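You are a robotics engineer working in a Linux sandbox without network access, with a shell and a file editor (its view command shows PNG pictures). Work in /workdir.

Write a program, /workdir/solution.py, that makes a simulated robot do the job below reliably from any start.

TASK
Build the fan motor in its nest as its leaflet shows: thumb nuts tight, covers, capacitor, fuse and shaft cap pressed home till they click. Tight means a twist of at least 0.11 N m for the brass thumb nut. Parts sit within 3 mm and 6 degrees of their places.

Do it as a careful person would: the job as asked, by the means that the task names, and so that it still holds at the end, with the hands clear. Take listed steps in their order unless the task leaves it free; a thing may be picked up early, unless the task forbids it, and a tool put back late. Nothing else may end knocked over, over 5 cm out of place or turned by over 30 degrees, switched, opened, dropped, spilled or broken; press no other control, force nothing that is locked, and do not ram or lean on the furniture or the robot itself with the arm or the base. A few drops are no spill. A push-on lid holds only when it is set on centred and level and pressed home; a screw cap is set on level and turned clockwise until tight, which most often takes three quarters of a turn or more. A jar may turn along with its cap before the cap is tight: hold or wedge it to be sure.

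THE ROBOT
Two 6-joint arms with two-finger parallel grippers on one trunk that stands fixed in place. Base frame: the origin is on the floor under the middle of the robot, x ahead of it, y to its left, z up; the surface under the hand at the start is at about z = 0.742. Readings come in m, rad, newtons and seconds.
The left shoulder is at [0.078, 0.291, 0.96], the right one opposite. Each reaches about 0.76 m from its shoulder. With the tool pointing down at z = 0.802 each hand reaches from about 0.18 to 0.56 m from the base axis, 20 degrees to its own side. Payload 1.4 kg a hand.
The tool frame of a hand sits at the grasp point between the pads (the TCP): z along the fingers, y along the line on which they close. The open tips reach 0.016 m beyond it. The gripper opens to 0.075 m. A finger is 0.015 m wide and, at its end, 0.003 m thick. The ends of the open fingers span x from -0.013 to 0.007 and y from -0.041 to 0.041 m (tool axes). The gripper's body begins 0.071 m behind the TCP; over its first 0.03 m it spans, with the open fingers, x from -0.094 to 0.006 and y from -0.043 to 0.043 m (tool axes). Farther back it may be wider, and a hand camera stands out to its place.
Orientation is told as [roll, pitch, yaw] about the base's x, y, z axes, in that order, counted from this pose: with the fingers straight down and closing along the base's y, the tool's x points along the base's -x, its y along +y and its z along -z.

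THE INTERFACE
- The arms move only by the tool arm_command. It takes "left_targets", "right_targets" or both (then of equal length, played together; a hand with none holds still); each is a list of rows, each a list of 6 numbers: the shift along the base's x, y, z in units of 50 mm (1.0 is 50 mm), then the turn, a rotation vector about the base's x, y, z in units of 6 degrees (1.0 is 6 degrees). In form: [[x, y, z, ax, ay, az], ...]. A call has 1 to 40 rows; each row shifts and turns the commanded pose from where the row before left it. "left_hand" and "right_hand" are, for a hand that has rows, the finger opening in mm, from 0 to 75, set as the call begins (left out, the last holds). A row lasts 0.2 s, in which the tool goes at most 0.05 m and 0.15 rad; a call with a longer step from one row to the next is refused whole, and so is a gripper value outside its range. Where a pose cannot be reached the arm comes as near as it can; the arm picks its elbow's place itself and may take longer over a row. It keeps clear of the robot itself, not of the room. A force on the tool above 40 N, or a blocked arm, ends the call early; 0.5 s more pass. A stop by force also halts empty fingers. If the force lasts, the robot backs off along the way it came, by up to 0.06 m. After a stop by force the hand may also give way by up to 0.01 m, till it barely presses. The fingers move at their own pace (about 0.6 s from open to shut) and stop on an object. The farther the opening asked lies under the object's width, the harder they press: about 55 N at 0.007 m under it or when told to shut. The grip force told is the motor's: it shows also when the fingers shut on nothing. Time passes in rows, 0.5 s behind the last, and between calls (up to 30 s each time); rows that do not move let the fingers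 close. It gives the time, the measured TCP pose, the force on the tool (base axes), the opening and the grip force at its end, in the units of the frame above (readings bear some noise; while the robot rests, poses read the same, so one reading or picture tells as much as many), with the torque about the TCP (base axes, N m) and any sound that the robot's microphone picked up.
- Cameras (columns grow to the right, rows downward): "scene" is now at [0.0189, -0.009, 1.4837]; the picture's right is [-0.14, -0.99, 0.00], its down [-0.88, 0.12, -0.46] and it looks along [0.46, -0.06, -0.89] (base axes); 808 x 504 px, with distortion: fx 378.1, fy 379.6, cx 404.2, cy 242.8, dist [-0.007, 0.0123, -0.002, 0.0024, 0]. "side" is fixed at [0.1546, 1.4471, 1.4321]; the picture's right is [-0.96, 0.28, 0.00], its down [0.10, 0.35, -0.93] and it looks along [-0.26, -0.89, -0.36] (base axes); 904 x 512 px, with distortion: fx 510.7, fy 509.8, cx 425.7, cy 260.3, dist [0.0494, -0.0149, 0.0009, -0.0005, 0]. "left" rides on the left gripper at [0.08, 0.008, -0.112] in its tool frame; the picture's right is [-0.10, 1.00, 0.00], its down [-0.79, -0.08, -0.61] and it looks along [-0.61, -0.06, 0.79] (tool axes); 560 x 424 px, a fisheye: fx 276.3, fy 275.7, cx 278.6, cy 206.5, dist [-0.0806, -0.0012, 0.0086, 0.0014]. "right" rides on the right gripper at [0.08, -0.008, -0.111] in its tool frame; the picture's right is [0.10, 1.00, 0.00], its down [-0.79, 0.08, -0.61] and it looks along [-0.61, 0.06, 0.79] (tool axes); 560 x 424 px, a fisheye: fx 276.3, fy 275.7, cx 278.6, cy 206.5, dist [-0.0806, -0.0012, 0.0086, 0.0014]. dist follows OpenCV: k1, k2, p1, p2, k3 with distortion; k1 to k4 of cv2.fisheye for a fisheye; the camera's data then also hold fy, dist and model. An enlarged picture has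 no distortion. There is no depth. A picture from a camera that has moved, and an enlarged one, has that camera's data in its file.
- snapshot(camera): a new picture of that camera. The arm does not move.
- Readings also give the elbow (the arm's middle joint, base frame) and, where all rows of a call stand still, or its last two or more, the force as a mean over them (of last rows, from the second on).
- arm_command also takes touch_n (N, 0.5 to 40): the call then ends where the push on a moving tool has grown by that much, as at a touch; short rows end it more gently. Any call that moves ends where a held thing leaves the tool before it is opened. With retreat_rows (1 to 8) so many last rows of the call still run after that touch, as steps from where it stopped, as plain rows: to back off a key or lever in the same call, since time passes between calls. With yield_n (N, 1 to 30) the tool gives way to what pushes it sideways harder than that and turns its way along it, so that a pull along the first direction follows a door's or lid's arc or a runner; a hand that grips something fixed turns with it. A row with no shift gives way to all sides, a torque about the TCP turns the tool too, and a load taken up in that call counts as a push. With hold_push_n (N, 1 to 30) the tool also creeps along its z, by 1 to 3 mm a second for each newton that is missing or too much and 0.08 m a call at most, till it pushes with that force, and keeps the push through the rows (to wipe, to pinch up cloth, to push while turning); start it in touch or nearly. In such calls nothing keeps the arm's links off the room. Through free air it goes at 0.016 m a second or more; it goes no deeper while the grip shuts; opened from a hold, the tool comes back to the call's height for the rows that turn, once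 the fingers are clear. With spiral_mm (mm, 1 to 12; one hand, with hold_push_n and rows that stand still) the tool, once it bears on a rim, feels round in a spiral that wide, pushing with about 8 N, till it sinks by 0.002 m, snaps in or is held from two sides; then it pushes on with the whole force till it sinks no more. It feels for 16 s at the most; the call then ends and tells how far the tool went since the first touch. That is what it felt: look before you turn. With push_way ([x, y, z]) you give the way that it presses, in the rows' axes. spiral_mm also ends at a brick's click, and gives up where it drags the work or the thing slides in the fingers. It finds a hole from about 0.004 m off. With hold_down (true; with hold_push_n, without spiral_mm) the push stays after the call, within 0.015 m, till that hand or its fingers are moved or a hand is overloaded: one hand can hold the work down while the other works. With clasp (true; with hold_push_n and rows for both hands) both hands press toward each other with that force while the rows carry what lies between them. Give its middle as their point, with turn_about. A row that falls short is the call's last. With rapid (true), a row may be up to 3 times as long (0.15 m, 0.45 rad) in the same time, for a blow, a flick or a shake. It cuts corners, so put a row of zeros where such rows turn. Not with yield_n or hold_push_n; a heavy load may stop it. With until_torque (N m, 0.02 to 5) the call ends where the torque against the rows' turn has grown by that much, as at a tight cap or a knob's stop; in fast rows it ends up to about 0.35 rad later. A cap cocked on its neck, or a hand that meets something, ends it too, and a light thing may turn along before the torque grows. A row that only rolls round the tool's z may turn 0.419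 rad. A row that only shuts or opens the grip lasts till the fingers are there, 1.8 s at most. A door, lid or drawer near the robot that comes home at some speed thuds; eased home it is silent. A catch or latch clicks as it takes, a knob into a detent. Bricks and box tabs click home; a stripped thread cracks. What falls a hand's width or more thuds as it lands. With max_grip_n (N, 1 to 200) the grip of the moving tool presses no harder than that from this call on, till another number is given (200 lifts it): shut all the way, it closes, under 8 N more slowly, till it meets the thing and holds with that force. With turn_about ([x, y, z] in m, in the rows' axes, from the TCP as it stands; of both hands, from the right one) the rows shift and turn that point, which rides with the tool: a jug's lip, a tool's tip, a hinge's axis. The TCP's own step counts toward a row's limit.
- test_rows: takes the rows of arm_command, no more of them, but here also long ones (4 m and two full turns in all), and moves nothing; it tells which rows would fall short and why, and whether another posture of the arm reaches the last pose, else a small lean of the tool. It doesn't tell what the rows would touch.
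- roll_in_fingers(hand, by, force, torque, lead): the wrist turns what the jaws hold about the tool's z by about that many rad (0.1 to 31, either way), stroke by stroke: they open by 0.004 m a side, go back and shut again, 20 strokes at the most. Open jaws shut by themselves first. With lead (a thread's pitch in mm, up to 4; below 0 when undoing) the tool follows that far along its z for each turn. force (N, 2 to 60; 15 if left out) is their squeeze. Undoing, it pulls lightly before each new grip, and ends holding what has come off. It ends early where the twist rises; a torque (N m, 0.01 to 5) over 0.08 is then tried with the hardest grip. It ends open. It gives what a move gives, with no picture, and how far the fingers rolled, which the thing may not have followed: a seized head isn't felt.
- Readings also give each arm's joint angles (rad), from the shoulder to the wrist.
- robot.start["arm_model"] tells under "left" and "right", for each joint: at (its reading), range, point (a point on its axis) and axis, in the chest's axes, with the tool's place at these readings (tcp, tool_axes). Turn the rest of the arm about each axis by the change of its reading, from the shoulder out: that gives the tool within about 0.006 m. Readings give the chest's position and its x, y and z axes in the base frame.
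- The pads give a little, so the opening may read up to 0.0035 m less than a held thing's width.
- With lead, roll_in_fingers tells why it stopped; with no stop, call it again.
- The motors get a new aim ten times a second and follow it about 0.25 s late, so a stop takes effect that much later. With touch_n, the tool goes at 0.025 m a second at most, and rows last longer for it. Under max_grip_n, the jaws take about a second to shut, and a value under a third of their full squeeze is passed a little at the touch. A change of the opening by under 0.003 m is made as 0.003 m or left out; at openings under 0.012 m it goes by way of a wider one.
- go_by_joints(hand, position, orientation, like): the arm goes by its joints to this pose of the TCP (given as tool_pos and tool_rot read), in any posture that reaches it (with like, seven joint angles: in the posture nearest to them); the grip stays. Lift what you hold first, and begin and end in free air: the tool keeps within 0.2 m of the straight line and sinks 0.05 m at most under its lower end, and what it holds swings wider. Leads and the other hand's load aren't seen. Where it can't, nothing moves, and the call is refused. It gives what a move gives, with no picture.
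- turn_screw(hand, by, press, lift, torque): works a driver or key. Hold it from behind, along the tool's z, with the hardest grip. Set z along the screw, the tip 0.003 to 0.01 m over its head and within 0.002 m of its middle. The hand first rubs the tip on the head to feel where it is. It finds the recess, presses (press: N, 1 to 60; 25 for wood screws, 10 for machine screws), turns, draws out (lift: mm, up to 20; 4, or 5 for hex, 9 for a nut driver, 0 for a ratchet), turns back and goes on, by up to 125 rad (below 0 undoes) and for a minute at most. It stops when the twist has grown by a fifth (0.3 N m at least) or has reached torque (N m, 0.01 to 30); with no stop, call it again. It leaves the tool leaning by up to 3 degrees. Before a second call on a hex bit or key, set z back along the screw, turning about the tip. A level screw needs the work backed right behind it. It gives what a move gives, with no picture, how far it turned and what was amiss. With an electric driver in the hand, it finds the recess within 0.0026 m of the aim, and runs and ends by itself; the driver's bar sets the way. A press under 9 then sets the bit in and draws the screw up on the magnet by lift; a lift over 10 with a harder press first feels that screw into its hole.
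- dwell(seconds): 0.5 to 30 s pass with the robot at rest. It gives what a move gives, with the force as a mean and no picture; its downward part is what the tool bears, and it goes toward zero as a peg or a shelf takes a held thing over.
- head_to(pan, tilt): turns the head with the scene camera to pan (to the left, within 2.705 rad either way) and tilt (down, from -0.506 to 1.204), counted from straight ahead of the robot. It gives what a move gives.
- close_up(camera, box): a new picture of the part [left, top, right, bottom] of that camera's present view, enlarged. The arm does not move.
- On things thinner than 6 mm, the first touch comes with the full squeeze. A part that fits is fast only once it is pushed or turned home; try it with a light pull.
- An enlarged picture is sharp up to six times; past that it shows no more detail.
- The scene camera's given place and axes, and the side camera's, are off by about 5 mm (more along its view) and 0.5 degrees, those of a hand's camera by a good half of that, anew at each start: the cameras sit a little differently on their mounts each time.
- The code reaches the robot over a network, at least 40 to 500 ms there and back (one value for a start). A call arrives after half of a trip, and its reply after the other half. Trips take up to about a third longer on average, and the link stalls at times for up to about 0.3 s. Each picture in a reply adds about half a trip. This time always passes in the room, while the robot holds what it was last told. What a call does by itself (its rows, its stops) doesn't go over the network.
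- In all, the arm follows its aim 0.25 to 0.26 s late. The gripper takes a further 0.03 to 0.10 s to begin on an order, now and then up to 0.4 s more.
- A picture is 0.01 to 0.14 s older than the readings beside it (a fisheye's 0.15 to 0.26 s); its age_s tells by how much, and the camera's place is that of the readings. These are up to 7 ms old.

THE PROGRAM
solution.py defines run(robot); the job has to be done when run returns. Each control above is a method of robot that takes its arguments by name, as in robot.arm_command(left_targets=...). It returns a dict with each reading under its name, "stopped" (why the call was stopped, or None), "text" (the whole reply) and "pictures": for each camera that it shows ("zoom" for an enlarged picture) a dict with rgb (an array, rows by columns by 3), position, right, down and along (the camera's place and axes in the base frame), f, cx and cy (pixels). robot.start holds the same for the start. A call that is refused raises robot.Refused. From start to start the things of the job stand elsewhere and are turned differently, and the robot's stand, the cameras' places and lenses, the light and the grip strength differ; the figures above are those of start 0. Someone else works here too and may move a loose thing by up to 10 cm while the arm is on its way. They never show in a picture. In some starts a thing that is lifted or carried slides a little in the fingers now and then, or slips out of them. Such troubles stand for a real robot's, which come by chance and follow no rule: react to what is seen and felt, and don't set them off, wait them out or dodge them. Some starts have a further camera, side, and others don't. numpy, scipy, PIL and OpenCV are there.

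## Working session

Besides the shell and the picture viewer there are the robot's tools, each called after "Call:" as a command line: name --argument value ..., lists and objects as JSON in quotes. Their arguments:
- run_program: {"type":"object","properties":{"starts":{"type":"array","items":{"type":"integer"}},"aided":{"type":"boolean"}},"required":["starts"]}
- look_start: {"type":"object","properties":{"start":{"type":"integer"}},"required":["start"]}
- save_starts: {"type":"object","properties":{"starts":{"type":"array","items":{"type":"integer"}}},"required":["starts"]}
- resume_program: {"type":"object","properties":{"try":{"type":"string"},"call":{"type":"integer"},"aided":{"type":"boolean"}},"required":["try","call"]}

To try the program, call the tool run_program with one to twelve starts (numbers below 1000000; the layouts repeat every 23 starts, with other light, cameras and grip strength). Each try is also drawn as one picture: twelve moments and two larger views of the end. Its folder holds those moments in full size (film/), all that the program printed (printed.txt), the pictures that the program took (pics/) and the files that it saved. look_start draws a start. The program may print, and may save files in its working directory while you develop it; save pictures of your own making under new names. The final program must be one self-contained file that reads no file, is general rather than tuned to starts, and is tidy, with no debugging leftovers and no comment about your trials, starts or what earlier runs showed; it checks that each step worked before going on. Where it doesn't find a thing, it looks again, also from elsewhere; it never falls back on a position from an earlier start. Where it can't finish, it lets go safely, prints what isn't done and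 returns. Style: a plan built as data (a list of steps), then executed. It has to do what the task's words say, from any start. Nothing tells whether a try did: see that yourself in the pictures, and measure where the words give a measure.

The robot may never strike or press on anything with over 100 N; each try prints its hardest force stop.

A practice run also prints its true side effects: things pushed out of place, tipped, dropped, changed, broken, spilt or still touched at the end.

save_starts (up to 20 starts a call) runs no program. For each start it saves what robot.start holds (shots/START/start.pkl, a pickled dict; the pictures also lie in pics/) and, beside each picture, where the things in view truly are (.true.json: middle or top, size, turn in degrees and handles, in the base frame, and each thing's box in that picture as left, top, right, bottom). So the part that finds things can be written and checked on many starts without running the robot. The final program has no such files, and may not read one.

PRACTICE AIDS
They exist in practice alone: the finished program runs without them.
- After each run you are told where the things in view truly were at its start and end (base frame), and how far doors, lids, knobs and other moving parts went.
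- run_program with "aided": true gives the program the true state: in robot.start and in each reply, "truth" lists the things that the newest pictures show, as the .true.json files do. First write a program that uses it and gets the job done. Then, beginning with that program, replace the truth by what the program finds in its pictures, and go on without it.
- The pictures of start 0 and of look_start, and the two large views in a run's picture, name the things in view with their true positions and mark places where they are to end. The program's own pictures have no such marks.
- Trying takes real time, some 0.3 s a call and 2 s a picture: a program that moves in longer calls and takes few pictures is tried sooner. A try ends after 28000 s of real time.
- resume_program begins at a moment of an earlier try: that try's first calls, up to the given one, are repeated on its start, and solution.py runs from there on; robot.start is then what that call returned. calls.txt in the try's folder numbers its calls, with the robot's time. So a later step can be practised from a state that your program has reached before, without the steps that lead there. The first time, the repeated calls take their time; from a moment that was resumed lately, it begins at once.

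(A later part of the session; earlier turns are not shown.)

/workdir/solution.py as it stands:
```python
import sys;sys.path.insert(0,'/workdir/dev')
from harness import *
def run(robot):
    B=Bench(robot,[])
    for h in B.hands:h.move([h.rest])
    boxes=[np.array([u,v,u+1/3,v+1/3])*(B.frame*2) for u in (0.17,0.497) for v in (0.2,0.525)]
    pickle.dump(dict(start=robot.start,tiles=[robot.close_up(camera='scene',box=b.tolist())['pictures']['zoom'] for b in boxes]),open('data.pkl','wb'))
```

```bash
cd /workdir; cat src/45_arm.py src/50_hand.py src/90_plan.py
```

```text
# ---------------------------------------------------------------- an arm

class Arm:
    """An arm's joints, from the base to the wrist's roll, and its commands."""

    LINKS = [(2, (0.02, 0, 0)), (1, (0, 0, 0.264)), (1, (0.245, 0, 0.06)), (1, (0.074, 0, 0)),
             (2, (0, 0, 0)), (0, (0.1662, 0, -0.044))]
    TOOL = spin(1, np.pi / 2)
    LOW = np.array([-1.9, -0.7, -1.17, -1.53, -1.53, -2.05])
    HIGH = np.array([1.9, 2.0, 1.47, 1.53, 1.53, 2.05])
    STIFFNESS = np.array([80, 80, 80, 10, 10, 10.0])

    def __init__(self, robot, side):
        self.robot, self.side = robot, side
        self.sign = 1 if side == "left" else -1
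        self.base = np.array([0.06, 0.3 * self.sign, 0.9604])
        self.rest = np.array([1.35 * self.sign, -0.03, 0.21, 1.39, 0, 0])
        self.sounds = ""
        self.read(robot.start)
        self.aim, self.sent = self.q, self.reading

    def read(self, reply):
        turn = Rotation.from_euler("xyz", reply[self.side + "_tool_rot"]).as_matrix() @ DOWN
        self.reading = pose(reply[self.side + "_tool_pos"], turn)
        self.q = self.solve(self.reading)
        self.wrench = np.r_[reply[self.side + "_ft_force"], reply[self.side + "_torque"]]
        self.width, self.squeeze = reply[self.side + "_gripper_width"], reply[self.side + "_grasp_force"]
        self.sounds += "".join(line for line in reply.get("text", "").splitlines() if line.startswith("heard"))
        self.reply = reply

    def chain(self, q):
        """The places and axes of the joints, the TCP's place last, and the tool's pose."""
        turn, places, axes = np.eye(3), [np.broadcast_to(self.base, q.shape[:-1] + (3,))], []
        for k, (axis, link) in enumerate(self.LINKS):
            turn = turn @ spin(axis, q[..., k])
            axes.append(turn[..., axis])
            places.append(places[-1] + turn @ link)
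        tool = np.broadcast_to(np.eye(4), q.shape[:-1] + (4, 4)).copy()
        tool[..., :3, :3], tool[..., :3, 3] = turn @ self.TOOL, places[-1]
        return np.stack(places, -2), np.stack(axes, -2), tool

    def tool(self, q):
        return self.chain(q)[2]

    def solve(self, tool, least_bend=0.0):
        """The joints for tool poses; out of reach, the elbow comes out as straight as it may be."""
        turn = tool[..., :3, :3] @ self.TOOL.T
        wrist = tool[..., :3, 3] - turn @ self.LINKS[5][1] - self.base
        yaw = np.arctan2(wrist[..., 1], wrist[..., 0])
        turn = spin(2, -yaw) @ turn
        pitch = np.arctan2(-turn[..., 2, 0], turn[..., 0, 0])
        out = np.hypot(wrist[..., 0], wrist[..., 1]) - 0.02 - 0.074 * np.cos(pitch)
        up = wrist[..., 2] + 0.074 * np.sin(pitch)
        upper, fore = 0.264, np.hypot(0.245, 0.06)
        bend = np.arccos(np.clip((out ** 2 + up ** 2 - upper ** 2 - fore ** 2) / (2 * upper * fore), -1, 1))
        bend = np.maximum(bend, least_bend)
        shoulder = np.arctan2(out, up) - np.arctan2(fore * np.sin(bend), upper + fore * np.cos(bend))
        elbow = bend - np.arctan2(0.245, 0.06)
        return np.stack([yaw, shoulder, elbow, pitch - shoulder - elbow, np.arcsin(np.clip(turn[..., 1, 0], -1, 1)),
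                         np.arctan2(-turn[..., 1, 2], turn[..., 1, 1])], -1)

    def slack(self, q):
        """How far the joints are from their nearest limit."""
        return np.minimum(q - self.LOW, self.HIGH - q).min(-1)

    def jacobian(self, q, point=(0, 0, 0)):
        places, axes, tool = self.chain(q)
        return np.c_[np.cross(axes, carry(tool, np.array(point)) - places[:-1]), axes].T

    def forcing(self, q, force, point, torque=(0, 0, 0)):
        """What to add to the joints' aim so that a point of the tool pushes with a force."""
        return self.jacobian(q, point).T @ np.r_[force, torque] / self.STIFFNESS

    def rows(self, aims):
        """Rows of arm_command through these joint aims, with more put in where a step is too long."""
        rows = []
        for aim in aims:
            for count in itertools.count(1):
                poses = np.r_[[self.sent], self.tool(np.linspace(self.aim, aim, count + 1)[1:])]
                shifts = np.diff(poses[:, :3, 3], axis=0)
                turns = vector_of(poses[1:, :3, :3] @ poses[:-1, :3, :3].transpose(0, 2, 1))
                if np.linalg.norm(shifts, axis=1).max() < 0.047 and np.linalg.norm(turns, axis=1).max() < 0.145:
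                    break
            rows += np.c_[shifts / 0.05, turns / (6 * DEG)].tolist()
            self.aim, self.sent = aim, poses[-1]
        return rows

    def follow(self, path, opening=None, **options):
        """Runs through joint places, a row each at least; returns why it was stopped, if it was."""
        rows = self.rows(np.clip(path, self.LOW - [0, 0.3, 0.1, 0, 0, 0], self.HIGH))
        if opening is not None:
            options[self.side + "_hand"] = float(np.clip(opening / MM, 0, 75))
        for k in range(0, len(rows), 40):
            self.read(self.robot.arm_command(**{self.side + "_targets": rows[k:k + 40]}, **options))
            if stopped := self.reply["stopped"]:
                self.anchor()
                return stopped
        return None

    def anchor(self):
        """Makes the present pose the commanded one, which a stop leaves known only roughly."""
        self.aim, self.sent = self.q, self.reading
        with contextlib.suppress(self.robot.Refused):
            self.read(self.robot.go_by_joints(hand=self.side, position=self.reply[self.side + "_tool_pos"],
                                              orientation=self.reply[self.side + "_tool_rot"],
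                                              like=self.reply[self.side + "_joint angles"]))


# ---------------------------------------------------------------- a hand: an arm with its errors and its camera

class Hand(Arm):
    """Moves and looks in the table's true frame, by what is believed of the arm's errors."""

    FRICTION = np.array([6, 14, -10, 10, 10, 10]) * 1e-3
    DRAG = np.array([4.5, 12, 8, 8, 7, 6]) * 1e-3
    SHAKE = np.array([1.5, 1.5, -1.3, -1.3, 1.1, 1.1, -0.9, -0.9, 0.7, 0.7, -0.5, -0.5, 0, 0, 0])
    PLAY = np.array([2, 2.5, 2.5, 2, 1.2, 1]) * 1e-3
    WANDER = np.array([3, 6, 8, 6, 4, 4]) * 1e-3
    CENTRE = np.array([0.5, 0, TABLE_Z])

    def __init__(self, robot, side, belief):
        super().__init__(robot, side)
        self.belief = belief
        first = robot.start["pictures"][side]
        self.lens = {key: first[key] for key in ("f", "cx", "cy", "dist")}
        self.offsets, self.wander, self.play, self.mount = ((side, n) for n in ("offsets", "wander", "play", "mount"))
        self.errors = ["stand", self.offsets, self.wander, self.play, self.mount]
        belief.set(self.offsets, np.zeros(6), np.diag(np.array([0.025, 0.025, 0.04, 0.06, 0.04, 0.05]) ** 2))
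        belief.set(self.wander, np.zeros(6), np.diag(self.WANDER ** 2))
        belief.set(self.play, np.zeros(6), np.diag(self.PLAY ** 2))
        belief.set(self.mount, inverse(self.reading) @ camera_of(first), spread(3, 0.4))
        self.trim, self.burden = np.zeros(6), None
        self.calibrated = False

    def error(self):
        return self.belief[self.offsets] + self.belief[self.wander] + self.belief[self.play]

    def true(self, q=None):
        """The tool's true pose at these joint readings, or now."""
        return motion(self.belief["stand"], self.CENTRE) @ self.tool((self.q if q is None else q) + self.error())

    def joints(self, tools):
        """The joint readings at which the tool truly has these poses."""
        error = self.error()
        least_bend = np.arctan2(0.245, 0.06) + self.LOW[2] + error[2]
        return self.solve(inverse(motion(self.belief["stand"], self.CENTRE)) @ tools, max(least_bend, 0.1)) - error

    def reaches(self, tools, margin=0.06):
        q = self.joints(tools)
        return (self.slack(q) > margin) & (q[..., 2] + self.error()[2] > self.LOW[2])

    def camera(self):
        return self.true() @ self.belief[self.mount]

    def picture(self, points, margin):
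        """An enlarged view of some points and of a margin (m) round them."""
        local = carry(inverse(self.camera()), points)
        angle = np.minimum(np.arctan2(np.linalg.norm(local[:, :2], axis=1), local[:, 2]), 1.2)
        radius = self.lens["f"] * angle * (1 + self.lens["dist"][0] * angle ** 2)
        pixels = np.array([self.lens["cx"], self.lens["cy"]]) + unit(local[:, :2]) * radius[:, None]
        pixels = np.clip(pixels, (70, 10), (490, 330))
        half = np.ptp(pixels, axis=0).max() / 2 + self.lens["f"] * margin / np.linalg.norm(local, axis=1).min()
        half = np.clip(half, 45, 165)
        middle = np.clip((pixels.min(0) + pixels.max(0)) / 2, half, (560 - half, 424 - half))
        box = np.r_[middle - half, middle + half].tolist()
        return View(self.robot.close_up(camera=self.side, box=box)["pictures"]["zoom"], self.camera())

    def bias(self, q):
        """What the aim must differ from the joints for the arm to carry itself and its load."""
        return self.trim + (self.forcing(q, UP * self.burden[0], self.burden[1]) if self.burden else 0)

    def send(self, aims, opening=None, **options):
        """Runs through joint aims, and lets the belief forget what the move has changed."""
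        before, swing = self.q, np.ptp(np.r_[[self.q], aims], axis=0)
        stopped = self.follow(aims, opening, **options)
        travel = np.maximum(np.abs(self.q - before), swing - 2 * np.abs(self.FRICTION))
        for name, size, keep in ((self.play, self.PLAY, np.exp(-travel / 0.008)),
                                 (self.wander, self.WANDER, np.full(6, np.exp(-np.linalg.norm(self.q - before) / 1.5)))):
            self.belief.fade(name, keep, size)
        return stopped

    def move(self, path, opening=None, **options):
        return self.send([q + self.bias(q) for q in path], opening, **options)

    def line(self, goal, step, start=None):
        """Joint places along a straight way of the tool."""
        start = self.true() if start is None else start
        twist = twist_of(goal @ inverse(start), start[:3, 3])
        count = int(max(np.linalg.norm(twist[:3]) / step, np.linalg.norm(twist[3:]) / 0.1)) + 1
        return self.joints(np.array([motion(twist * (k + 1) / count, start[:3, 3]) @ start for k in range(count)]))

    def settle(self, path, opening=None, shake=SHAKE):
        """Runs a path in free air and ends with fading shakes, which take the joints through their friction."""
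        if stopped := self.move([*path, *(path[-1] + np.outer(shake, self.FRICTION))], opening):
            raise Trouble(stopped)
        miss = path[-1] - self.q
        self.trim += miss * np.clip(np.abs(miss / self.FRICTION).max() / 2, 0.3, 0.8)

    def glide(self, tool, step=4 * MM):
        """Goes slowly and straight, with a light tremor so that the joints do not trail."""
        path = self.line(tool, step)
        return self.move([*(path + 0.8 * np.outer(np.resize([1, 1, -1, -1], len(path)), self.FRICTION)), path[-1]])

    def rub(self, tool, point, force, radius, lead=()):
        """Touches down at a pose and bears on it, shaking and circling ever less, so that a held part feels about."""
        share = np.linspace(0, 1, len(self.SHAKE))
        circle = spin(2, 16 * share + self.reply["time_s"])[:, :, 0] * radius * np.interp(share, (0, 0.2, 0.85), (0, 1, 0))[:, None]
        path = self.joints(np.array([moved(tool, shift) for shift in circle]))
        self.move([*lead, *(q + self.forcing(q, -UP * force * min(1, 4 * part), point) + shake * self.FRICTION
                            for q, part, shake in zip(path, share, self.SHAKE))])

    def push(self, tool, point, forces):
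        """Aims at a pose and pushes a point of the tool straight down on top of that, a row for each force."""
        q = self.joints(tool)
        return self.move([q + self.forcing(q, -UP * force, point) for force in forces])

    def home_in(self, point, place, within):
        for _ in range(3):
            miss = place - carry(self.true(), point)
            if np.linalg.norm(miss) < within or np.linalg.norm(self.wrench[:3]) > 5:
                break
            self.nudge(point, miss)

    def nudge(self, point, shift):
        """Shifts a point of the tool a little by shoulder and wrist alone, while friction holds the rest."""
        joints = [1, 3, 4]
        rates = self.jacobian(self.q + self.error(), point)[:3, joints]
        step = np.zeros(6)
        step[joints] = np.linalg.solve(rates.T @ rates + 0.015 ** 2 * np.eye(3), rates.T @ shift)
        centre, way = self.q + self.bias(self.q), np.sign(step)
        lead = np.maximum((self.aim - centre) * way, self.DRAG)
        aim = np.where(np.abs(step) > 1e-3, centre + way * lead + step, self.aim)
        self.send([(self.aim + aim) / 2, aim])

    def grip(self, opening):
        self.send([self.aim] * 2, opening)

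    def clicked(self):
        return "snap" in self.sounds or "click" in self.sounds


# ---------------------------------------------------------------- the plan

@dataclass
class Place:
    """Fetch a part and set it into its seat."""
    part: str
    seat: tuple             # where its foot ends, in the nest's frame (mm)
    gates: tuple            # heights of its foot at which it has to find a way in (mm)
    guide: str = "nest"     # what it meets at the first gate
    over: float = 0.0       # the height of what it must be lifted over, if that is above the first gate (mm)
    drops: tuple = (0,)     # how far over its seat it may be let go, where the fingers cannot follow (mm)
    tight: bool = False     # whether it has to be pushed in

    def __str__(self):
        return f"set the {self.part} in"

    @property
    def top(self):
        return max(self.over, self.gates[0])

    def goals(self, bench):
        seat = bench.pose(bench.nest) @ pose(np.array(self.seat) * MM)
        return [(moved(seat, UP * drop * MM), (self.top - self.seat[2] - drop + 14) * MM, drop / 3) for drop in self.drops]

    def do(self, bench):
        thing = bench.nearest_loose(self.part)
        plan = fetch(bench, thing, self.goals(bench))
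        plan.hand.sounds = ""
        fitting = thing.fitting = Fitting(bench, thing, self, plan)
        fitting.run()
        if self.tight and not fitting.drops:
            fitting.press(fitting.tool(fitting.seat[:3, 3]), fitting.point, 24)
        let_go(bench, plan.hand, plan.opening, 0.025)
        height, lean = fitting.inspect()
        if height > (12 if self.tight else 2.5) * MM or lean > 5 * DEG:
            raise Trouble(f"the {self.part} does not sit right")
        thing.built = True
        bench.built.append(thing)


@dataclass
class Press:
    """Press a part home, if it is not yet: till it clicks or, if it has no catch, till it is seen to be down."""
    part: str
    clicks: bool = True

    def __str__(self):
        return f"press the {self.part} home"

    def do(self, bench):
        thing = bench.last_built(self.part)
        for most in (28, 32, 36, None):
            if thing.clicked if self.clicks else thing.fitting.foot()[2] - thing.fitting.seat[2, 3] < 1.5 * MM:
                return
            if most is None:
                raise Trouble(f"the {self.part} does not go home")
            thing.fitting.thumb(most)
            thing.fitting.inspect()


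@dataclass
class Screw:
    """Screw the nut that was set on last down tight."""
    seat: tuple

    def __str__(self):
        return "screw the thumb nut tight"

    def do(self, bench):
        screw_down(bench, bench.last_built("nut"), carry(bench.pose(bench.nest), np.array(self.seat) * MM))


TRIES = 5
SHAFT_TOP = 149.3
PLAN = [
    Place("fuse", (-66, 0, 13), (17,), tight=True), Press("fuse"),
    Place("capacitor", (66, 0, 13), (17,), tight=True), Press("capacitor"),
    Place("bush", (0, 0, 13), (23,), tight=True), Press("bush", clicks=False),
    Place("felt ring", (0, 0, 13), (33,), drops=(10, 14)),
    Place("black cover", (0, 0, 13), (29,), "felt ring", drops=(0, 3, 6, 10), tight=True), Press("black cover"),
    Place("spacer", (0, 0, 35.5), (38,), "black cover"),
    Place("stator", (0, 0, 38), (88,)),
    Place("rotor", (0, 0, 14.3), (47.5,), "spacer", over=80),
    Place("spacer", (0, 0, 70), (SHAFT_TOP,), "rotor", drops=(0, 4, 8)),
    Place("shield", (0, 0, 68), (133.5, 100), "rotor"),
    *(step for x, y in POSTS for step in (Place("nut", (x, y, 92.3), (100,)), Screw((x, y, 86.8)))),
    Place("bush", (0, 0, 86.8), (SHAFT_TOP,), "rotor", tight=True), Press("bush", clicks=False),
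    Place("felt ring", (0, 0, 86.8), (106.8,), "rotor", over=SHAFT_TOP, drops=(10, 14)),
    Place("blue cover", (0, 0, 86.8), (128.8, 102.8), "rotor", over=SHAFT_TOP, drops=(0, 3, 6, 10), tight=True),
    Press("blue cover"),
    Place("shaft cap", (0, 0, 130.5), (SHAFT_TOP,), "rotor", tight=True), Press("shaft cap"),
]


def prepare(robot):
    bench = Bench(robot, [step.part for step in PLAN if isinstance(step, Place)])
    for hand in bench.hands:
        hand.move([hand.rest])
    bench.survey()
    return bench


def perform(bench, step):
    """Does a step, with a fresh look at the table after each mishap; tells whether it worked."""
    for _ in range(TRIES):
        with tolerated():
            step.do(bench)
            return True
        clear_hands(bench)
        bench.survey()
    return False


def run(robot):
    bench = prepare(robot)
    for k, step in enumerate(PLAN):
        if not perform(bench, step):
            print("Not done:", "; ".join(map(str, PLAN[k:])))
            break
    clear_hands(bench)
```

```bash
cd /workdir; cat src/55_bench.py src/65_travel.py
```

```text
# ---------------------------------------------------------------- the bench: where things are

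@dataclass(eq=False)
class Thing:
    name: str
    kind: Kind
    holder: object = None
    lost: bool = True
    built: bool = False
    clicked: bool = False
    hidden: bool = False        # whether only a hand's camera has found it
    strain: object = None       # how the fingers squash it
    fitting: object = None      # how it was set in


class Bench:
    """The nest, the things round it and the hands. The nest, as first seen, fixes the frame."""

    ON_TABLE = spread((3, 3, 0.3), (0.4, 0.4, 3))

    def __init__(self, robot, names):
        self.robot, self.belief = robot, Belief()
        self.belief.set("stand", np.zeros(6), spread((7, 7, 1), (0.1, 0.1, 0.8)))
        self.hands = [Hand(robot, side, self.belief) for side in ("left", "right")]
        self.nest = Thing("nest", NEST, built=True)
        self.things = [self.nest, *(Thing(name, KINDS[name]) for name in [*names, "stand"])]
        self.built = [self.nest]
        self.frame = robot.start["pictures"]["scene"]["rgb"].shape[1::-1]
        self.leaflet = self.clutter = self.free = self.unseen = self.view = None
        self.doubts = []

    def pose(self, thing):
        return thing.holder.true() @ self.belief[thing] if thing.holder else self.belief[thing]

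    def put(self, thing, T, cov, holder=None):
        self.belief.set(thing, T, cov)
        thing.holder, thing.lost, thing.strain = holder, False, np.eye(4)

    def present(self, but=()):
        return [thing for thing in self.things if not thing.lost and thing not in but]

    def nearest_loose(self, name):
        loose = [thing for thing in self.present() if thing.name == name and not thing.built]
        if not loose:
            raise Trouble(f"no {name} is in sight")
        return min(loose, key=lambda thing: np.linalg.norm((self.pose(thing) - self.pose(self.nest))[:3, 3]))

    def last_built(self, name):
        return [thing for thing in self.built if thing.name == name][-1]

    def perched(self, thing):
        """Whether a thing is known to sit on the work, where the head camera does not look for it."""
        return not thing.lost and carry(self.pose(thing), thing.kind.corners)[:, 2].min() > TABLE_Z + 8 * MM

    def bodies(self, things):
        return [(thing.kind.solids, self.pose(thing) @ thing.strain) for thing in things]

    # ------------------------------------------------------------ looking from the head

    def overview(self):
        """The table as the head camera sees it, stitched from four enlarged pictures."""
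        boxes = [np.array([u, v, u + 1 / 3, v + 1 / 3]) * (self.frame * 2) for u in (0.17, 0.497) for v in (0.2, 0.525)]
        picture, whites = stitch([self.robot.close_up(camera="scene", box=box.tolist())["pictures"]["zoom"] for box in boxes])
        return Survey(View(picture, camera_of(picture)), whites)

    def survey(self):
        """Finds the nest if it is not known yet, and every loose thing anew."""
        survey = self.overview()
        if self.nest.lost:
            found = survey.find([NEST], [], survey.seen)
            if not found:
                raise Trouble("the nest is not in sight")
            T = found[0].pose
            self.put(self.nest, NEST.resting(T[:3, 3], heading(T[:3, 0]), False), spread(0.01, 0.001))
            self.leaflet = survey.leaflet(found[0].pose)
        for thing in self.things:
            thing.lost |= not (thing.built or thing.holder or thing.hidden or self.perched(thing))
        self.search(survey, doubts=self.doubts)
        self.chart(survey)

    def fixed(self):
        return [([LEAFLET], self.leaflet), ([SHELF], np.eye(4))]

    def search(self, survey, in_front=(), doubts=()):
        """Looks for the lost things on the table round the nest; gives those that were found."""
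        area, found = np.linalg.norm(survey.cells - self.pose(self.nest)[:3, 3], axis=-1) < 0.45, []
        for thorough in (False, True):
            lost = [thing for thing in self.things if thing.lost]
            known = [*self.bodies(self.present()), *self.fixed(), *in_front]
            for one in survey.find([thing.kind for thing in lost], known, area, doubts, thorough):
                found.append(next(thing for thing in lost if thing.lost and thing.kind is one.kind))
                self.put(found[-1], one.pose, self.ON_TABLE)
        return found

    def chart(self, survey):
        """Notes the free mat, and as clutter whatever else stands on it."""
        view = survey.view
        mat = survey.blur(survey.mat, 2 * MM) > 0.35
        hull = cv2.convexHull(cv2.findNonZero(cv2.erode(np.uint8(mat), np.ones((15, 15)))))
        table = cv2.fillConvexPoly(np.zeros(mat.shape, np.uint8), hull, 1) > 0
        known = cv2.dilate(survey.flatten(view.silhouette(self.bodies(self.present()))), np.ones((11, 11))) > 0
        hidden = cv2.dilate(survey.flatten(view.silhouette(self.fixed())), np.ones((11, 11))) > 0
        bare = np.maximum(survey.mat, survey.likeness(survey.flat, WOOD))
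        clutter = (survey.blur(bare, 2 * MM) < 0.25) & table & survey.seen & ~known & ~hidden
        clutter &= np.linalg.norm(survey.cells - self.pose(self.nest)[:3, 3], axis=-1) < 0.55
        cells = survey.cells[::3, ::3][clutter[::3, ::3]]
        heights = np.clip(survey.blur(clutter, 12 * MM)[::3, ::3][clutter[::3, ::3]] * 0.1, 0.015, 0.055)
        self.clutter = np.vstack([cells + np.outer(heights * share, UP) for share in (0.5, 1)])
        room = cv2.distanceTransform(np.uint8(table & ~clutter & ~hidden & survey.seen), cv2.DIST_L2, 5) * survey.CELL
        self.unseen = survey.cells[::5, ::5][((known | hidden) & table | clutter)[::5, ::5]]
        even = cv2.erode(np.uint8(mat | known), np.ones((15, 15))) > 0
        self.free = np.c_[survey.cells[::5, ::5][even[::5, ::5]], room[::5, ::5][even[::5, ::5]]]

    # ------------------------------------------------------------ looking from a hand

    def group(self, thing):
        """The thing; the nest comes with the square parts that are built onto it."""
        return [one for one in self.present() if one.built and one.kind.turns] if thing is self.nest else [thing]

    def in_the_way(self, hand, view, thing):
        """The bodies that could hide a part of the thing."""
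        def cone(one):
            ray = carry(self.pose(one), one.kind.middle) - view.eye
            return ray, np.arcsin(min(1, one.kind.radius / np.linalg.norm(ray)))

        ray, width = cone(thing)
        near = [one for one in self.present(self.group(thing)) if angle_between(cone(one)[0], ray) < cone(one)[1] + width]
        return self.bodies(near) + [(gripper(hand.width)[:3], hand.true())]

    def match(self, hand, view, thing):
        """Fits a thing to a hand's picture; also gives how its pose there hangs on the belief, and its spread."""
        view.camera, T = hand.camera(), self.pose(thing)
        about = carry(T, thing.kind.middle)
        rates = self.belief.rates([*hand.errors, thing], lambda: twist_of(
            view.camera @ inverse(hand.camera()) @ self.pose(thing) @ inverse(T), about))
        prior = rates @ self.belief.cov @ rates.T + spread(0.1, 0.1)
        reach = 3 * np.sqrt(np.linalg.eigvalsh(prior[:3, :3])[-1])
        search = reach if reach * view.f / np.linalg.norm(about - view.eye) > 14 else 0
        return view.fit(self.bodies(self.group(thing)), self.in_the_way(hand, view, thing), about, prior, search), rates, prior

    def study(self, hand, view, thing, need=0.5):
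        """Lets the belief learn from a hand's picture of a thing, if enough of its edges are there."""
        fit, rates, prior = self.match(hand, view, thing)
        if fit.support < need:
            return False
        ray = np.r_[fit.about - view.eye, 0, 0, 0] * 0.08 * MM / thing.kind.bulk.half.max()
        blur = np.eye(6) + fit.gain @ (spread(0.08, 0.1) + np.outer(ray, ray))
        gain = np.linalg.solve(blur, fit.gain)
        mean = twist_of(fit.motion, fit.about)
        mean = prior @ np.linalg.solve(np.eye(6) + gain @ prior, np.linalg.solve(blur, (np.linalg.inv(prior) + fit.gain) @ mean))
        self.belief.absorb(rates, prior, mean, gain)
        return True

    def look(self, hand, thing, *others, doubt=None, points=None, margin=10 * MM):
        """Takes a picture of a thing and fits it, and then others; tells whether the thing was there.

        If it does not fit as expected, it is sought once more with `doubt` added to its pose.
        """
        view = self.view = hand.picture(carry(self.pose(thing), thing.kind.corners) if points is None else points, margin)
        seen = self.study(hand, view, thing)
        if not seen and doubt is not None:
            self.belief.loosen(thing, doubt)
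            seen = self.study(hand, view, thing)
        for other in others:
            self.study(hand, view, other)
        return seen

    def orient(self, hand):
        """Finds where the hand truly is, by the nest."""
        if not self.look(hand, self.nest):
            self.belief.loosen(hand.wander, np.diag((2 * hand.WANDER) ** 2))
            if not self.look(hand, self.nest):
                raise Trouble("the hand's camera does not find the nest")

    def aim_camera(self, hand):
        """Finds how the camera sits on the hand, by the open fingers."""
        T = hand.true()
        view = hand.picture(carry(T, np.vstack([wire.corners for wire in OPEN_FINGERS])), 10 * MM)
        rates = self.belief.rates([hand.mount], lambda: twist_of(view.camera @ inverse(hand.camera()), T[:3, 3]))
        prior = rates @ self.belief.cov @ rates.T + spread(0.1, 0.05)
        fit = view.fit([(OPEN_FINGERS, T)], [], T[:3, 3], prior, 10 * MM)
        if fit.support > 0.7:
            self.belief.absorb(rates, prior, twist_of(fit.motion, T[:3, 3]), fit.gain)
        return fit.support > 0.7

    # ------------------------------------------------------------ room

    def obstacles(self, but=()):
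        """Points on everything that a hand must keep off, each with the distance to keep from it."""
        clouds = [(carry(self.pose(thing), thing.kind.skin), 0 if thing.built or not thing.kind.holds else 2 * MM)
                  for thing in self.present(but) if not thing.holder]
        clouds += [(carry(self.leaflet, LEAFLET_FACE), 8 * MM), (SHELF_EDGE, 15 * MM), (self.clutter, 3 * MM)]
        return np.vstack([np.c_[points, np.full(len(points), keep)] for points, keep in clouds])


def clearance(solids, T, obstacles, enough=0.03):
    """How far some solids at a pose are from the table and the obstacles, up to `enough`."""
    gap = enough
    for solid in solids:
        corners = carry(T, solid.corners)
        low, high = corners.min(0) - enough - 0.015, corners.max(0) + enough + 0.015
        near = obstacles[obstacles[:, 2] > low[2]]
        near = near[(near[:, 0] > low[0]) & (near[:, 0] < high[0]) & (near[:, 1] > low[1]) & (near[:, 1] < high[1])]
        gaps = solid.distance((near[:, :3] - T[:3, 3]) @ T[:3, :3]) - near[:, 3]
        gap = min(gap, corners[:, 2].min() - TABLE_Z, gaps.min(initial=enough))
    return gap


# ---------------------------------------------------------------- getting about

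def route(bench, hand, goal, opening):
    """Joint places from here to the goal's that keep the hand and its load off everything."""
    solids = gripper(max(opening or 0, hand.width))
    solids += [Hull(carry(bench.belief[thing], thing.kind.corners) / MM) for thing in bench.things if thing.holder is hand]
    obstacles = bench.obstacles()
    ends = [hand.true(), hand.true(goal)]
    room = 0.025 if hand.calibrated else 0.05
    gaps = [clearance(solids, T, obstacles, room) for T in ends]

    def by_way_of(height, back):
        vias = [moved(T, UP * max(height - T[2, 3], 0) + back * unit((hand.base - T[:3, 3]) * [1, 1, 0])) for T in ends]
        knots = [hand.q, *np.clip(hand.joints(np.array(vias)), hand.LOW + 0.05, hand.HIGH - 0.05), goal]
        return np.vstack([np.linspace(a, b, int(np.abs(b - a).max() / 0.01) + 2)[1:] for a, b in zip(knots, knots[1:])])

    def paced(path):
        """The path in steps that are short near its ends, and how far each lies from the ends."""
        tools = hand.true(np.r_[[hand.q], path])
        turns = np.linalg.norm(vector_of(tools[1:, :3, :3] @ tools[:-1, :3, :3].transpose(0, 2, 1)), axis=1)
        way = np.cumsum(np.maximum(np.linalg.norm(np.diff(tools[:, :3, 3], axis=0), axis=1), 0.3 * turns))
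        pace = np.clip(0.008 + 0.4 * np.minimum(way, way[-1] - way), 0, 0.037)
        rows = np.cumsum(np.diff(way, prepend=0) / pace)
        picks = np.searchsorted(rows, np.linspace(0, rows[-1], int(rows[-1]) + 2)[1:]).clip(0, len(path) - 1)
        return path[picks], np.c_[way, way[-1] - way][picks]

    lowest = min(T[2, 3] for T in ends)
    paths = [paced(by_way_of(lowest + rise, back)) for rise in np.arange(0, 0.25, 0.03) for back in (0, 0.04, 0.1)]
    best = np.inf, None
    for path, away in sorted(paths, key=lambda one: len(one[0])):
        harm = 0
        for T, need in zip(hand.true(path), np.minimum((gaps + 0.25 * away).min(1) - 2 * MM, room)):
            harm += max(0, need - clearance(solids, T, obstacles, room)) ** 2
            if harm > best[0]:
                break
        if harm < best[0]:
            best = harm, path
        if harm == 0:
            break
    return best[1]


def travel(bench, hand, tool, opening=None):
    """Takes the hand through free air to a pose, with the other hand out of the way."""
    if not hand.reaches(tool, -0.03):
        raise Trouble("a place is out of reach")
    for other in bench.hands:
        if other is not hand:
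            park(bench, other)
    hand.settle(route(bench, hand, hand.joints(tool), opening), opening)


def park(bench, hand):
    if np.abs(hand.q - hand.rest).max() > 0.1:
        hand.move(route(bench, hand, hand.rest, None))


def vantage(bench, hand, point, distance, swivel, pitch):
    """A free tool pose from which the hand's camera looks at a point, as near as can be to the one described."""
    radial, mount = heading(point - hand.base), hand.belief[hand.mount]
    tries = np.array(list(itertools.product(np.arange(0, 0.2, 0.03), np.arange(-1.2, 1.3, 0.2), np.arange(-0.3, 1.5, 0.1))))
    tries = tries[np.argsort(np.abs(tries - [0, swivel, pitch]) @ [8, 1, 1])]
    turns = spin(2, radial + tries[:, 1]) @ spin(1, -tries[:, 2]) @ DOWN
    tools = np.tile(np.eye(4), (len(tries), 1, 1))
    tools[:, :3, :3] = turns
    tools[:, :3, 3] = point - turns @ mount[:3, 3] - turns @ mount[:3, 2] * (distance + tries[:, :1])
    obstacles, room = bench.obstacles(), 0.025 if hand.calibrated else 0.055
    for tool in tools[hand.reaches(tools, 0.1)]:
        if clearance(gripper(0.05), tool, obstacles, room) >= room:
            return tool
    raise Trouble("the hand finds no place to look from")


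def calibrate(bench, hand):
    """Learns the arm's errors from a few views of the nest."""
    hand.settle([hand.rest], 75 * MM)
    bench.aim_camera(hand)
    for view in ((0.32, 0, 0), (0.27, -0.9, 0.4), (0.27, 0.9, 0.2)):
        travel(bench, hand, vantage(bench, hand, bench.pose(bench.nest)[:3, 3], *view), 50 * MM)
        bench.orient(hand)
        hand.calibrated = True
```

```bash
cd /workdir; cat src/70_skills.py src/72_fitting.py src/75_screw.py
```

```text
# ---------------------------------------------------------------- taking and setting down

IN_HAND = spread((1.5, 0.4, 1.5), (1, 3, 1))


def standoff(kind, grasp):
    """How far back along the fingers the hand is clear of a thing that it is to take."""
    return np.clip(0.03 - carry(inverse(grasp), kind.corners)[:, 2].min(), 0.035, 0.09)


def take(bench, thing, plan):
    """Grips a thing as planned and lifts it."""
    hand, kind = plan.hand, thing.kind
    back = pose(-UP * standoff(kind, plan.grasp))
    travel(bench, hand, bench.pose(thing) @ plan.grasp @ back, plan.opening)
    for _ in range(3):
        if not bench.look(hand, thing, doubt=bench.ON_TABLE * 4, margin=20 * MM):
            raise Trouble(f"the {thing.name} is not where it was")
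        over = bench.pose(thing) @ plan.grasp @ back
        if np.linalg.norm((over - hand.true())[:3, 3]) < 3 * MM:
            break
        hand.settle(hand.line(over, 0.01))
    hand.glide(bench.pose(thing) @ plan.grasp)
    hand.home_in(PAD, carry(bench.pose(thing) @ plan.grasp, PAD), 1.5 * MM)
    hand.grip(plan.width - kind.squash * MM)
    if not -7 * MM < hand.width - plan.width < 2 * MM:
        let_go(bench, hand, plan.opening, 0.035)
        raise Trouble(f"the fingers did not close on the {thing.name}")
    held = inverse(hand.true()) @ bench.pose(thing)
    middle = carry(held, kind.middle)
    bench.put(thing, moved(held, [0, -middle[1], 0]), IN_HAND, hand)
    hand.burden = kind.weight, middle
    if kind.squash < 10:
        across = np.r_[held[1, :3], 0]
        thing.strain = np.eye(4) + np.outer(across, across) * ((hand.width + MM) / plan.width - 1)
    hand.settle(hand.line(moved(hand.true(), UP * 0.035), 0.008))
    check_hold(bench, hand, thing)


def check_hold(bench, hand, thing, *others, points=None):
    """Sees how a thing sits in the fingers, also if it has swung about between them."""
    if bench.look(hand, thing, *others, doubt=IN_HAND * 9, points=points):
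        return
    held = bench.belief[thing]
    if hand.width > min(thing.kind.jaws) * MM / 2:
        view = hand.picture(carry(hand.true(), PAD[None]), 2 * thing.kind.radius)
        tried = []
        for swing in np.radians(np.arange(-90, 91, 15)):
            bench.belief.set(thing, motion(np.r_[0, 0, 0, 0, swing, 0], PAD) @ held, spread((4, 0.5, 4), (2, 7, 2)))
            tried.append((bench.match(hand, view, thing)[0].support, swing))
        bench.belief.set(thing, motion(np.r_[0, 0, 0, 0, max(tried)[1], 0], PAD) @ held, spread((4, 0.5, 4), (2, 7, 2)))
        if bench.study(hand, view, thing, 0.6):
            return
    bench.belief.set(thing, held, IN_HAND * 9)
    raise Trouble(f"the {thing.name} is not in the fingers")


def let_go(bench, hand, opening, rise, doubt=spread(0.7, 1)):
    """Opens the fingers and draws the hand straight up."""
    for thing in bench.things:
        if thing.holder is hand:
            bench.put(thing, bench.pose(thing), doubt)
    hand.burden = None
    hand.send([hand.q + hand.bias(hand.q)] * 2)
    hand.grip(opening)
    hand.glide(moved(hand.true(), UP * rise))


def set_aside(bench, thing, plan, unseen=False):
    """Sets a held thing down on the mat."""
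    hand = plan.hand
    goal = plan.tool @ inverse(plan.grasp)
    travel(bench, hand, moved(goal, UP * 0.02) @ inverse(bench.belief[thing]))
    if not unseen:
        bench.belief.loosen(thing, IN_HAND)
        check_hold(bench, hand, thing)
    hand.glide(moved(goal, -UP * 4 * MM) @ inverse(bench.belief[thing]))
    let_go(bench, hand, plan.width + 14 * MM, 0.035)
    bench.put(thing, moved(goal, (bench.pose(thing) - goal)[:3, 3] * [1, 1, 0]), bench.ON_TABLE)


def fetch(bench, thing, goals):
    """Gets a thing into a hand, so that it can be brought to one of its goals."""
    for _ in range(7):
        plan = plan_carry(bench, thing, goals)
        if plan is None:
            raise Trouble(f"no grasp brings the {thing.name} to its place")
        if not plan.hand.calibrated:
            calibrate(bench, plan.hand)
            continue
        take(bench, thing, plan)
        if plan.final:
            plan = plan_held(bench, thing, goals)
        if plan.final:
            return plan
        set_aside(bench, thing, plan)
    raise Trouble(f"the {thing.name} was taken up too often")


def clear_hands(bench):
    """Puts down what the hands hold and takes them out of the way."""
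    for thing in bench.present():
        hand = thing.holder
        for unseen in (False, True):
            if thing.holder and hand.width > min(thing.kind.jaws) * MM / 2:
                with tolerated():
                    set_aside(bench, thing, plan_held(bench, thing), unseen)
        if thing.holder and hand.width <= min(thing.kind.jaws) * MM / 2:
            thing.holder, thing.lost, hand.burden = None, True, None
    for hand in bench.hands:
        park(bench, hand)


# ---------------------------------------------------------------- fitting a part

class Fitting:
    """A held part on its way down into its seat."""

    OFFSETS = np.array([(0, 0), (0, 0), (1.3, 0), (-1.3, 0), (0, 1), (0, -1), (2.4, 0), (-2.4, 0), (1.2, 1.2), (-1.2, -1.2),
                        (1.2, -1.2), (-1.2, 1.2)]) * MM

    def __init__(self, bench, thing, step, plan):
        self.bench, self.thing, self.step, self.plan, self.hand = bench, thing, step, plan, plan.hand
        self.goal = plan.tool @ inverse(plan.grasp)
        self.seat = pose(carry(bench.pose(bench.nest), np.array(step.seat) * MM), self.goal[:3, :3])
        self.drops = self.goal[2, 3] > self.seat[2, 3] + MM
        self.guide = bench.last_built(step.guide)
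        self.widest = min(0.45 * thing.kind.bulk.half.min(), 7 * MM)

    @property
    def point(self):
        return self.bench.belief[self.thing][:3, 3]

    def foot(self):
        return self.bench.pose(self.thing)[:3, 3]

    def height(self):
        return self.foot()[2] - TABLE_Z

    def target(self, height, guided=False):
        """The place of the part's foot at a height over the table; if guided, on the axis of the part that it meets."""
        place = np.r_[self.goal[:2, 3], TABLE_Z + height]
        if guided and self.guide is not self.bench.nest:
            place[:2] = carry(self.bench.pose(self.guide), UP * self.guide.kind.height)[:2]
        return place

    def tool(self, place):
        return pose(place, self.goal[:3, :3]) @ inverse(self.bench.belief[self.thing])

    def look(self, place):
        bench = self.bench
        bench.orient(self.hand)
        bench.belief.loosen(self.thing, IN_HAND / 9)
        points = np.r_[carry(bench.pose(self.thing), self.thing.kind.corners), [place - UP * 0.015]]
        check_hold(bench, self.hand, self.thing, self.guide, points=points)

    def line_up(self, height):
        for _ in range(4):
            self.look(self.target(height, True))
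            over = self.target(height + 8 * MM, True)
            if clearance(gripper(self.hand.width), self.tool(self.goal[:3, 3]), self.bench.obstacles(), 0) < -4 * MM:
                raise Trouble(f"the {self.thing.name} has moved in the fingers")
            tilt = np.linalg.norm(vector_of(self.bench.pose(self.thing) @ inverse(self.goal)))
            if np.linalg.norm((self.foot() - over) * [1, 1, 0.5]) < 3.5 * MM and tilt < 2 * DEG:
                break
            self.hand.settle(self.hand.line(self.tool(over), 0.01))

    def enter(self, gate, depth, guided):
        """Rubs the part about on the rim of a gate until it sinks in."""
        hand, extra = self.hand, np.zeros(3)
        sight = spin(2, heading(self.foot() - hand.camera()[:3, 3]))[:, :2]
        lead = hand.line(self.tool(self.target(gate - MM, guided)), 3 * MM)
        for k, offset in enumerate(np.tile(self.OFFSETS, (2, 1))):
            place = self.target(gate - MM, guided) + sight @ offset
            hand.rub(self.tool(place + extra), self.point, 1.2 + 0.05 * k, min((2 + k) * MM, self.widest), lead)
            self.look(place)
            aside = np.linalg.norm((self.foot() - self.target(gate, guided))[:2])
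            if aside < 4 * MM and self.height() < gate - depth:
                return
            if aside < 4 * MM or self.height() > gate + MM:
                lead, extra = (), np.clip(extra + (place - self.foot()) * [0.5, 0.5, 0], -4 * MM, 4 * MM)
            else:
                over = self.tool(self.target(gate + 8 * MM, guided))
                hand.glide(moved(hand.true(), UP * (gate + 8 * MM - self.height())))
                lead = [*hand.line(over, 3 * MM), *hand.line(self.tool(place), 3 * MM, over)]
        raise Trouble(f"the {self.thing.name} does not go in")

    def lower(self, height, force):
        """Lets the part down to a height, where it bears on what it meets."""
        tool = self.tool(self.target(height))
        self.hand.rub(tool, self.point, force, force * 2 * MM, self.hand.line(tool, 3 * MM))

    def run(self):
        gates, end = np.array(self.step.gates) * MM, self.goal[2, 3] - TABLE_Z
        top = max(self.step.top * MM, end)
        travel(self.bench, self.hand, self.tool(self.target(top + 12 * MM, True)))
        try:
            self.line_up(top)
            for k, gate in enumerate(gates[gates > end + 2 * MM]):
                self.enter(gate, min(2 * MM, (gate - end) / 2), k == 0)
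            self.lower(end, 0 if self.drops else 2)
        except Trouble:
            self.hand.glide(moved(self.hand.true(), UP * max(0, top + 12 * MM - self.height())))
            raise

    def inspect(self):
        """Looks at the part once it is let go; tells how far over its seat it is, and how much it leans."""
        bench, hand, thing = self.bench, self.hand, self.thing
        hand.settle([hand.q])
        bench.orient(hand)
        bench.put(thing, self.seat, spread((0.8, 0.8, 2), (2, 2, 1)))
        if not bench.look(hand, thing, doubt=spread(3, 6)):
            thing.lost = True
            raise Trouble(f"the {thing.name} is not in its seat")
        return self.foot()[2] - self.seat[2, 3], angle_between(bench.pose(thing)[:3, 2], UP)

    def thumb(self, most):
        """Presses on the part, which was let go, with the fingertips."""
        bench, hand, turn = self.bench, self.hand, self.plan.tool[:3, :3]
        opening, height = np.array(self.thing.kind.thumb) * MM
        tip = FINGERTIPS[np.argmin(FINGERTIPS @ turn[2])]
        touch = pose(carry(bench.pose(self.thing), UP * height) - turn @ tip, turn)
        if np.linalg.norm((touch - hand.true())[:3, 3]) > 0.05:
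            travel(bench, hand, moved(touch, UP * 0.06), self.plan.opening)
        hand.settle(hand.line(moved(touch, UP * 8 * MM), 0.008))
        hand.grip(opening)
        bench.orient(hand)
        hand.sounds = ""
        hand.rub(touch, tip, 1.5, 0, hand.line(touch, 3 * MM))
        self.press(touch, tip, most)
        hand.grip(self.plan.opening)
        hand.glide(moved(touch, UP * 0.02))

    def press(self, tool, point, most):
        """Pushes a point of the tool down ever harder, until there is a click; then eases off."""
        hand, force = self.hand, 0
        while force < most and not hand.clicked():
            force = 0 if hand.push(tool, point, np.linspace(force, force + 4, 4)[1:]) else force + 4
            if not force:
                break
        hand.push(tool, point, np.linspace(force, 0, 4))
        self.thing.clicked |= hand.clicked()


# ---------------------------------------------------------------- screwing a nut down

TIGHT = 0.125       # N m
THREAD_PITCH = 0.8 * MM
NUT_OPENING = 26 * MM
STROKE_STEP = 7.5 * DEG
BRIEF_SHAKE = np.array([1.5, 1.5, -1.3, -1.3, 1, 1, -0.6, -0.6, 0])


def widest_stroke(bench, nut, seat):
    """The hand that can turn a nut farthest in one go, its pose at the stroke's start, and the stroke's angle."""
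    grasps, yaws = grasps_of(nut.kind), np.arange(np.pi, -np.pi, -STROKE_STEP)
    obstacles = bench.obstacles([nut])
    obstacles = obstacles[(obstacles[:, 2] > seat[2] + 2 * MM) & (np.linalg.norm((obstacles[:, :3] - seat)[:, :2], axis=1) > 4 * MM)]
    best = -np.inf, None, None, 0
    for hand, lean in itertools.product(bench.hands, range(12)):
        tools = np.array([pose(seat, spin(2, heading(seat - hand.base) + yaw)) @ grasps.tools[33 + lean] for yaw in yaws])
        free = hand.reaches(np.array([tools, pose(UP * 0.03) @ tools]), 0.1).all(0)
        free[free] = [clearance(gripper(NUT_OPENING), tool, obstacles, 0.005) > 4 * MM for tool in tools[free]]
        for run in np.split(np.arange(len(free)), np.nonzero(np.diff(free))[0] + 1):
            run = run[max(0, len(run) - 25) // 2:][:25]
            merit = np.log(len(run)) - 0.02 * lean - 0.25 * (hand is not nut.fitting.hand)
            if free[run[0]] and len(run) > 3 and merit > best[0]:
                best = merit, hand, tools[run[0]], (len(run) - 1) * STROKE_STEP
    if best[1] is None:
        raise Trouble("no hand can turn the nut")
    return best[1:]


def turn_nut(hand, start, seat, sweep, angle):
    """Strokes a nut clockwise by an angle, or till the fingers slip on it; gives the twist that it then bears."""
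    def arc(end, step):
        return hand.joints(np.array([motion(np.r_[0, 0, 0, -UP * turn], seat) @ start for turn in np.arange(0, end + step / 2, step)]))

    def stroke(opening, legs):
        """Turns leg by leg, opens and goes back; gives the twist after each leg, or nothing if the hold was bad."""
        twists = []
        for _ in range(3):
            if np.linalg.norm((hand.true() - start)[:3, 3]) > 4 * MM:
                hand.settle(whole[:1])
        for leg in legs:
            if hand.move(leg, opening) or abs(hand.width - max(opening, 17 * MM)) > 2 * MM:
                break
            twists.append(hand.wrench[5])
        back = whole[np.abs(whole - hand.q).sum(1).argmin()::-1]
        hand.settle([*[hand.aim - hand.bias(hand.aim)] * len(legs[:3]), *back], NUT_OPENING, BRIEF_SHAKE)
        return twists

    whole, steps, firm = arc(sweep, STROKE_STEP), arc(min(sweep, 32 * DEG), 4 * DEG)[:, None], 0
    for _ in range(int(angle / sweep) + 1):
        twists = stroke(0, [whole])
        if not twists:
            return 0
        firm = firm + 1 if twists[0] > 0.09 else 0
        if firm == 2:
            break
    idle, loaded = stroke(NUT_OPENING, steps[::2])[1:], stroke(0, steps)[3:]
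    return np.mean(loaded) - np.mean(idle) if idle and loaded else 0


def screw_down(bench, nut, seat):
    """Turns a nut until it is tight, and sees between whiles how far it has gone down."""
    hand, start, sweep = widest_stroke(bench, nut, seat)
    if not hand.calibrated:
        calibrate(bench, hand)
    over, twist = moved(start, UP * 0.024), 0
    travel(bench, hand, over, NUT_OPENING)
    for _ in range(8):
        bench.orient(hand)
        bench.belief.loosen(nut, spread((0.1, 0.1, 3), 0.3))
        if not bench.look(hand, nut, doubt=spread((0.5, 0.5, 3), 2)):
            raise Trouble("the nut is not on its post")
        height = bench.pose(nut)[2, 3] - seat[2]
        if twist > TIGHT and height < 1.5 * MM:
            return
        hand.settle(hand.line(start, 6 * MM))
        twist = turn_nut(hand, start, seat, sweep, 2 * np.pi * (max(height, 0) / THREAD_PITCH + 2))
        lifted = moved(hand.true(), UP * (over - hand.true())[2, 3])
        hand.settle([*hand.line(lifted, 6 * MM), *hand.line(over, 0.01, lifted)])
    raise Trouble("the nut does not come tight")
```

```bash
cd /workdir; ls pics | head -80; ls runs; ls runs/009_start1 | head -30; cat dev/util.py | head -40
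```

```text
a.png
b.png
c.png
m0.png
m12.png
m16.png
m4.png
m8.png
002_start1
003_start1
004_start0
004_start10
004_start2
004_start3
004_start4
004_start5
004_start6
004_start7
004_start8
004_start9
005_start0
006_start0
006_start7
007_start0
007_start7
008_start0
009_start1
009_start11
009_start12
009_start19
010_start0
011_start0
012_start0
013_start0
013_start3
014_start3
015_start0
016_start0
017_start0
018_start0
019_start0
020_start0
021_start0
022_start0
023_start0
024_start0
025_start0
026_start0
027_start0
028_start0
029_start0
030_start0
031_start36
031_start37
031_start38
031_start39
031_start40
031_start41
tmp
calls.txt
data.pkl
film
film.png
pics
printed.txt
solution.py
import json,glob,numpy as np,cv2
from PIL import Image
def loadpic(path):
    d=json.load(open(path.replace('.png','.json')))
    d={k:(np.array(v) if isinstance(v,list) else v) for k,v in d.items()}
    d['rgb']=np.array(Image.open(path).convert('RGB'));return d
def proj(p,X):
    Y=(X-p['position'])@np.array([p['right'],p['down'],p['along']]).T
    return np.stack([p['cx']+p['f']*Y[...,0]/Y[...,2],p['cy']+p.get('fy',p['f'])*Y[...,1]/Y[...,2]],-1)
def sheet(ims,cols,path):
    h=max(i.shape[0] for i in ims);w=max(i.shape[1] for i in ims)
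    rows=(len(ims)+cols-1)//cols
    W=np.zeros((rows*h,cols*w,3),np.uint8)
    for k,i in enumerate(ims): W[k//cols*h:k//cols*h+i.shape[0],k%cols*w:k%cols*w+i.shape[1]]=i
    Image.fromarray(W).save(path)
```

```bash
cd /workdir; grep -n "fingers" -A8 runs/009_start1/solution.py | head -50; ls runs/009_start1/pics | head -80 | tr '\n' ' '; ls runs/007_start0/pics runs/008_start0/pics runs/006_start0/pics| tr '\n' ' '
```

```text
8:        a.follow([a.rest]+a.shaken(a.rest));a.trim+=a.rest-a.q;L.append(('trim',a.side,a.trim.copy()));pic(a,279,235,3,'fingers')
9-    tiles=[zoom(robot,'scene',u,v,3) for u in(272,536) for v in(185,348)]
10-    p=stitch(tiles);V=View(p,cam(p));S=Survey(V,white_balance(p['rgb']));N=S.find([NEST],[],S.seen)[0].pose
11-    rng=np.random.default_rng(1)
12-    try:
13-      for a in A.values():
14-        rad=heading(N[:3,3]-a.base);n=0;qs=[]
15-        for _ in range(3000):
16-            R=ori(rad+rng.uniform(-1.2,1.2),rng.uniform(-.2,.6));ax=R@[-.61,0,.79]
000_left.json 000_left.png 000_right.json 000_right.png 000_scene.json 000_scene.png 000_side.json 000_side.png 003_zoom.json 003_zoom.png 006_zoom.json 006_zoom.png 007_zoom.json 007_zoom.png 008_zoom.json 008_zoom.png 009_zoom.json 009_zoom.png 010_zoom.json 010_zoom.png 015_zoom.json 015_zoom.png 018_zoom.json 018_zoom.png 020_zoom.json 020_zoom.png 023_zoom.json 023_zoom.png 025_zoom.json 025_zoom.png 052_zoom.json 052_zoom.png 055_zoom.json 055_zoom.png 057_zoom.json 057_zoom.png 060_zoom.json 060_zoom.png 062_zoom.json 062_zoom.png 065_zoom.json 065_zoom.png 088_zoom.json 088_zoom.png 091_zoom.json 091_zoom.png runs/006_start0/pics: 000_left.json 000_left.png 000_right.json 000_right.png 000_scene.json 000_scene.png 000_side.json 000_side.png  runs/007_start0/pics: 000_left.json 000_left.png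 000_right.json 000_right.png 000_scene.json 000_scene.png 000_side.json 000_side.png 007_zoom.json 007_zoom.png 008_zoom.json 008_zoom.png 013_zoom.json 013_zoom.png 014_zoom.json 014_zoom.png 019_zoom.json 019_zoom.png 020_zoom.json 020_zoom.png 025_zoom.json 025_zoom.png 026_zoom.json 026_zoom.png 031_zoom.json 031_zoom.png 032_zoom.json 032_zoom.png 037_zoom.json 037_zoom.png 038_zoom.json 038_zoom.png 044_zoom.json 044_zoom.png 045_zoom.json 045_zoom.png 050_zoom.json 050_zoom.png 051_zoom.json 051_zoom.png 056_zoom.json 056_zoom.png 057_zoom.json 057_zoom.png 062_zoom.json 062_zoom.png 063_zoom.json 063_zoom.png 068_zoom.json 068_zoom.png 069_zoom.json 069_zoom.png 074_zoom.json 074_zoom.png 075_zoom.json 075_zoom.png 080_zoom.json 080_zoom.png 081_zoom.json 081_zoom.png 089_zoom.json 089_zoom.png 090_zoom.json 090_zoom.png 095_zoom.json 095_zoom.png 096_zoom.json 096_zoom.png 101_zoom.json 101_zoom.png 102_zoom.json 102_zoom.png 106_zoom.json 106_zoom.png 107_zoom.json 107_zoom.png 113_zoom.json 113_zoom.png 114_zoom.json 114_zoom.png 116_zoom.json 116_zoom.png 117_zoom.json 117_zoom.png 119_zoom.json 119_zoom.png 120_zoom.json 120_zoom.png  runs/008_start0/pics: 000_left.json 000_left.png 000_right.json 000_right.png 000_scene.json 000_scene.png 000_side.json 000_side.png 007_zoom.json 007_zoom.png 008_zoom.json 008_zoom.png 012_zoom.json 012_zoom.png 013_zoom.json 013_zoom.png 017_zoom.json 017_zoom.png 018_zoom.json 018_zoom.png 022_zoom.json 022_zoom.png 023_zoom.json 023_zoom.png 
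```

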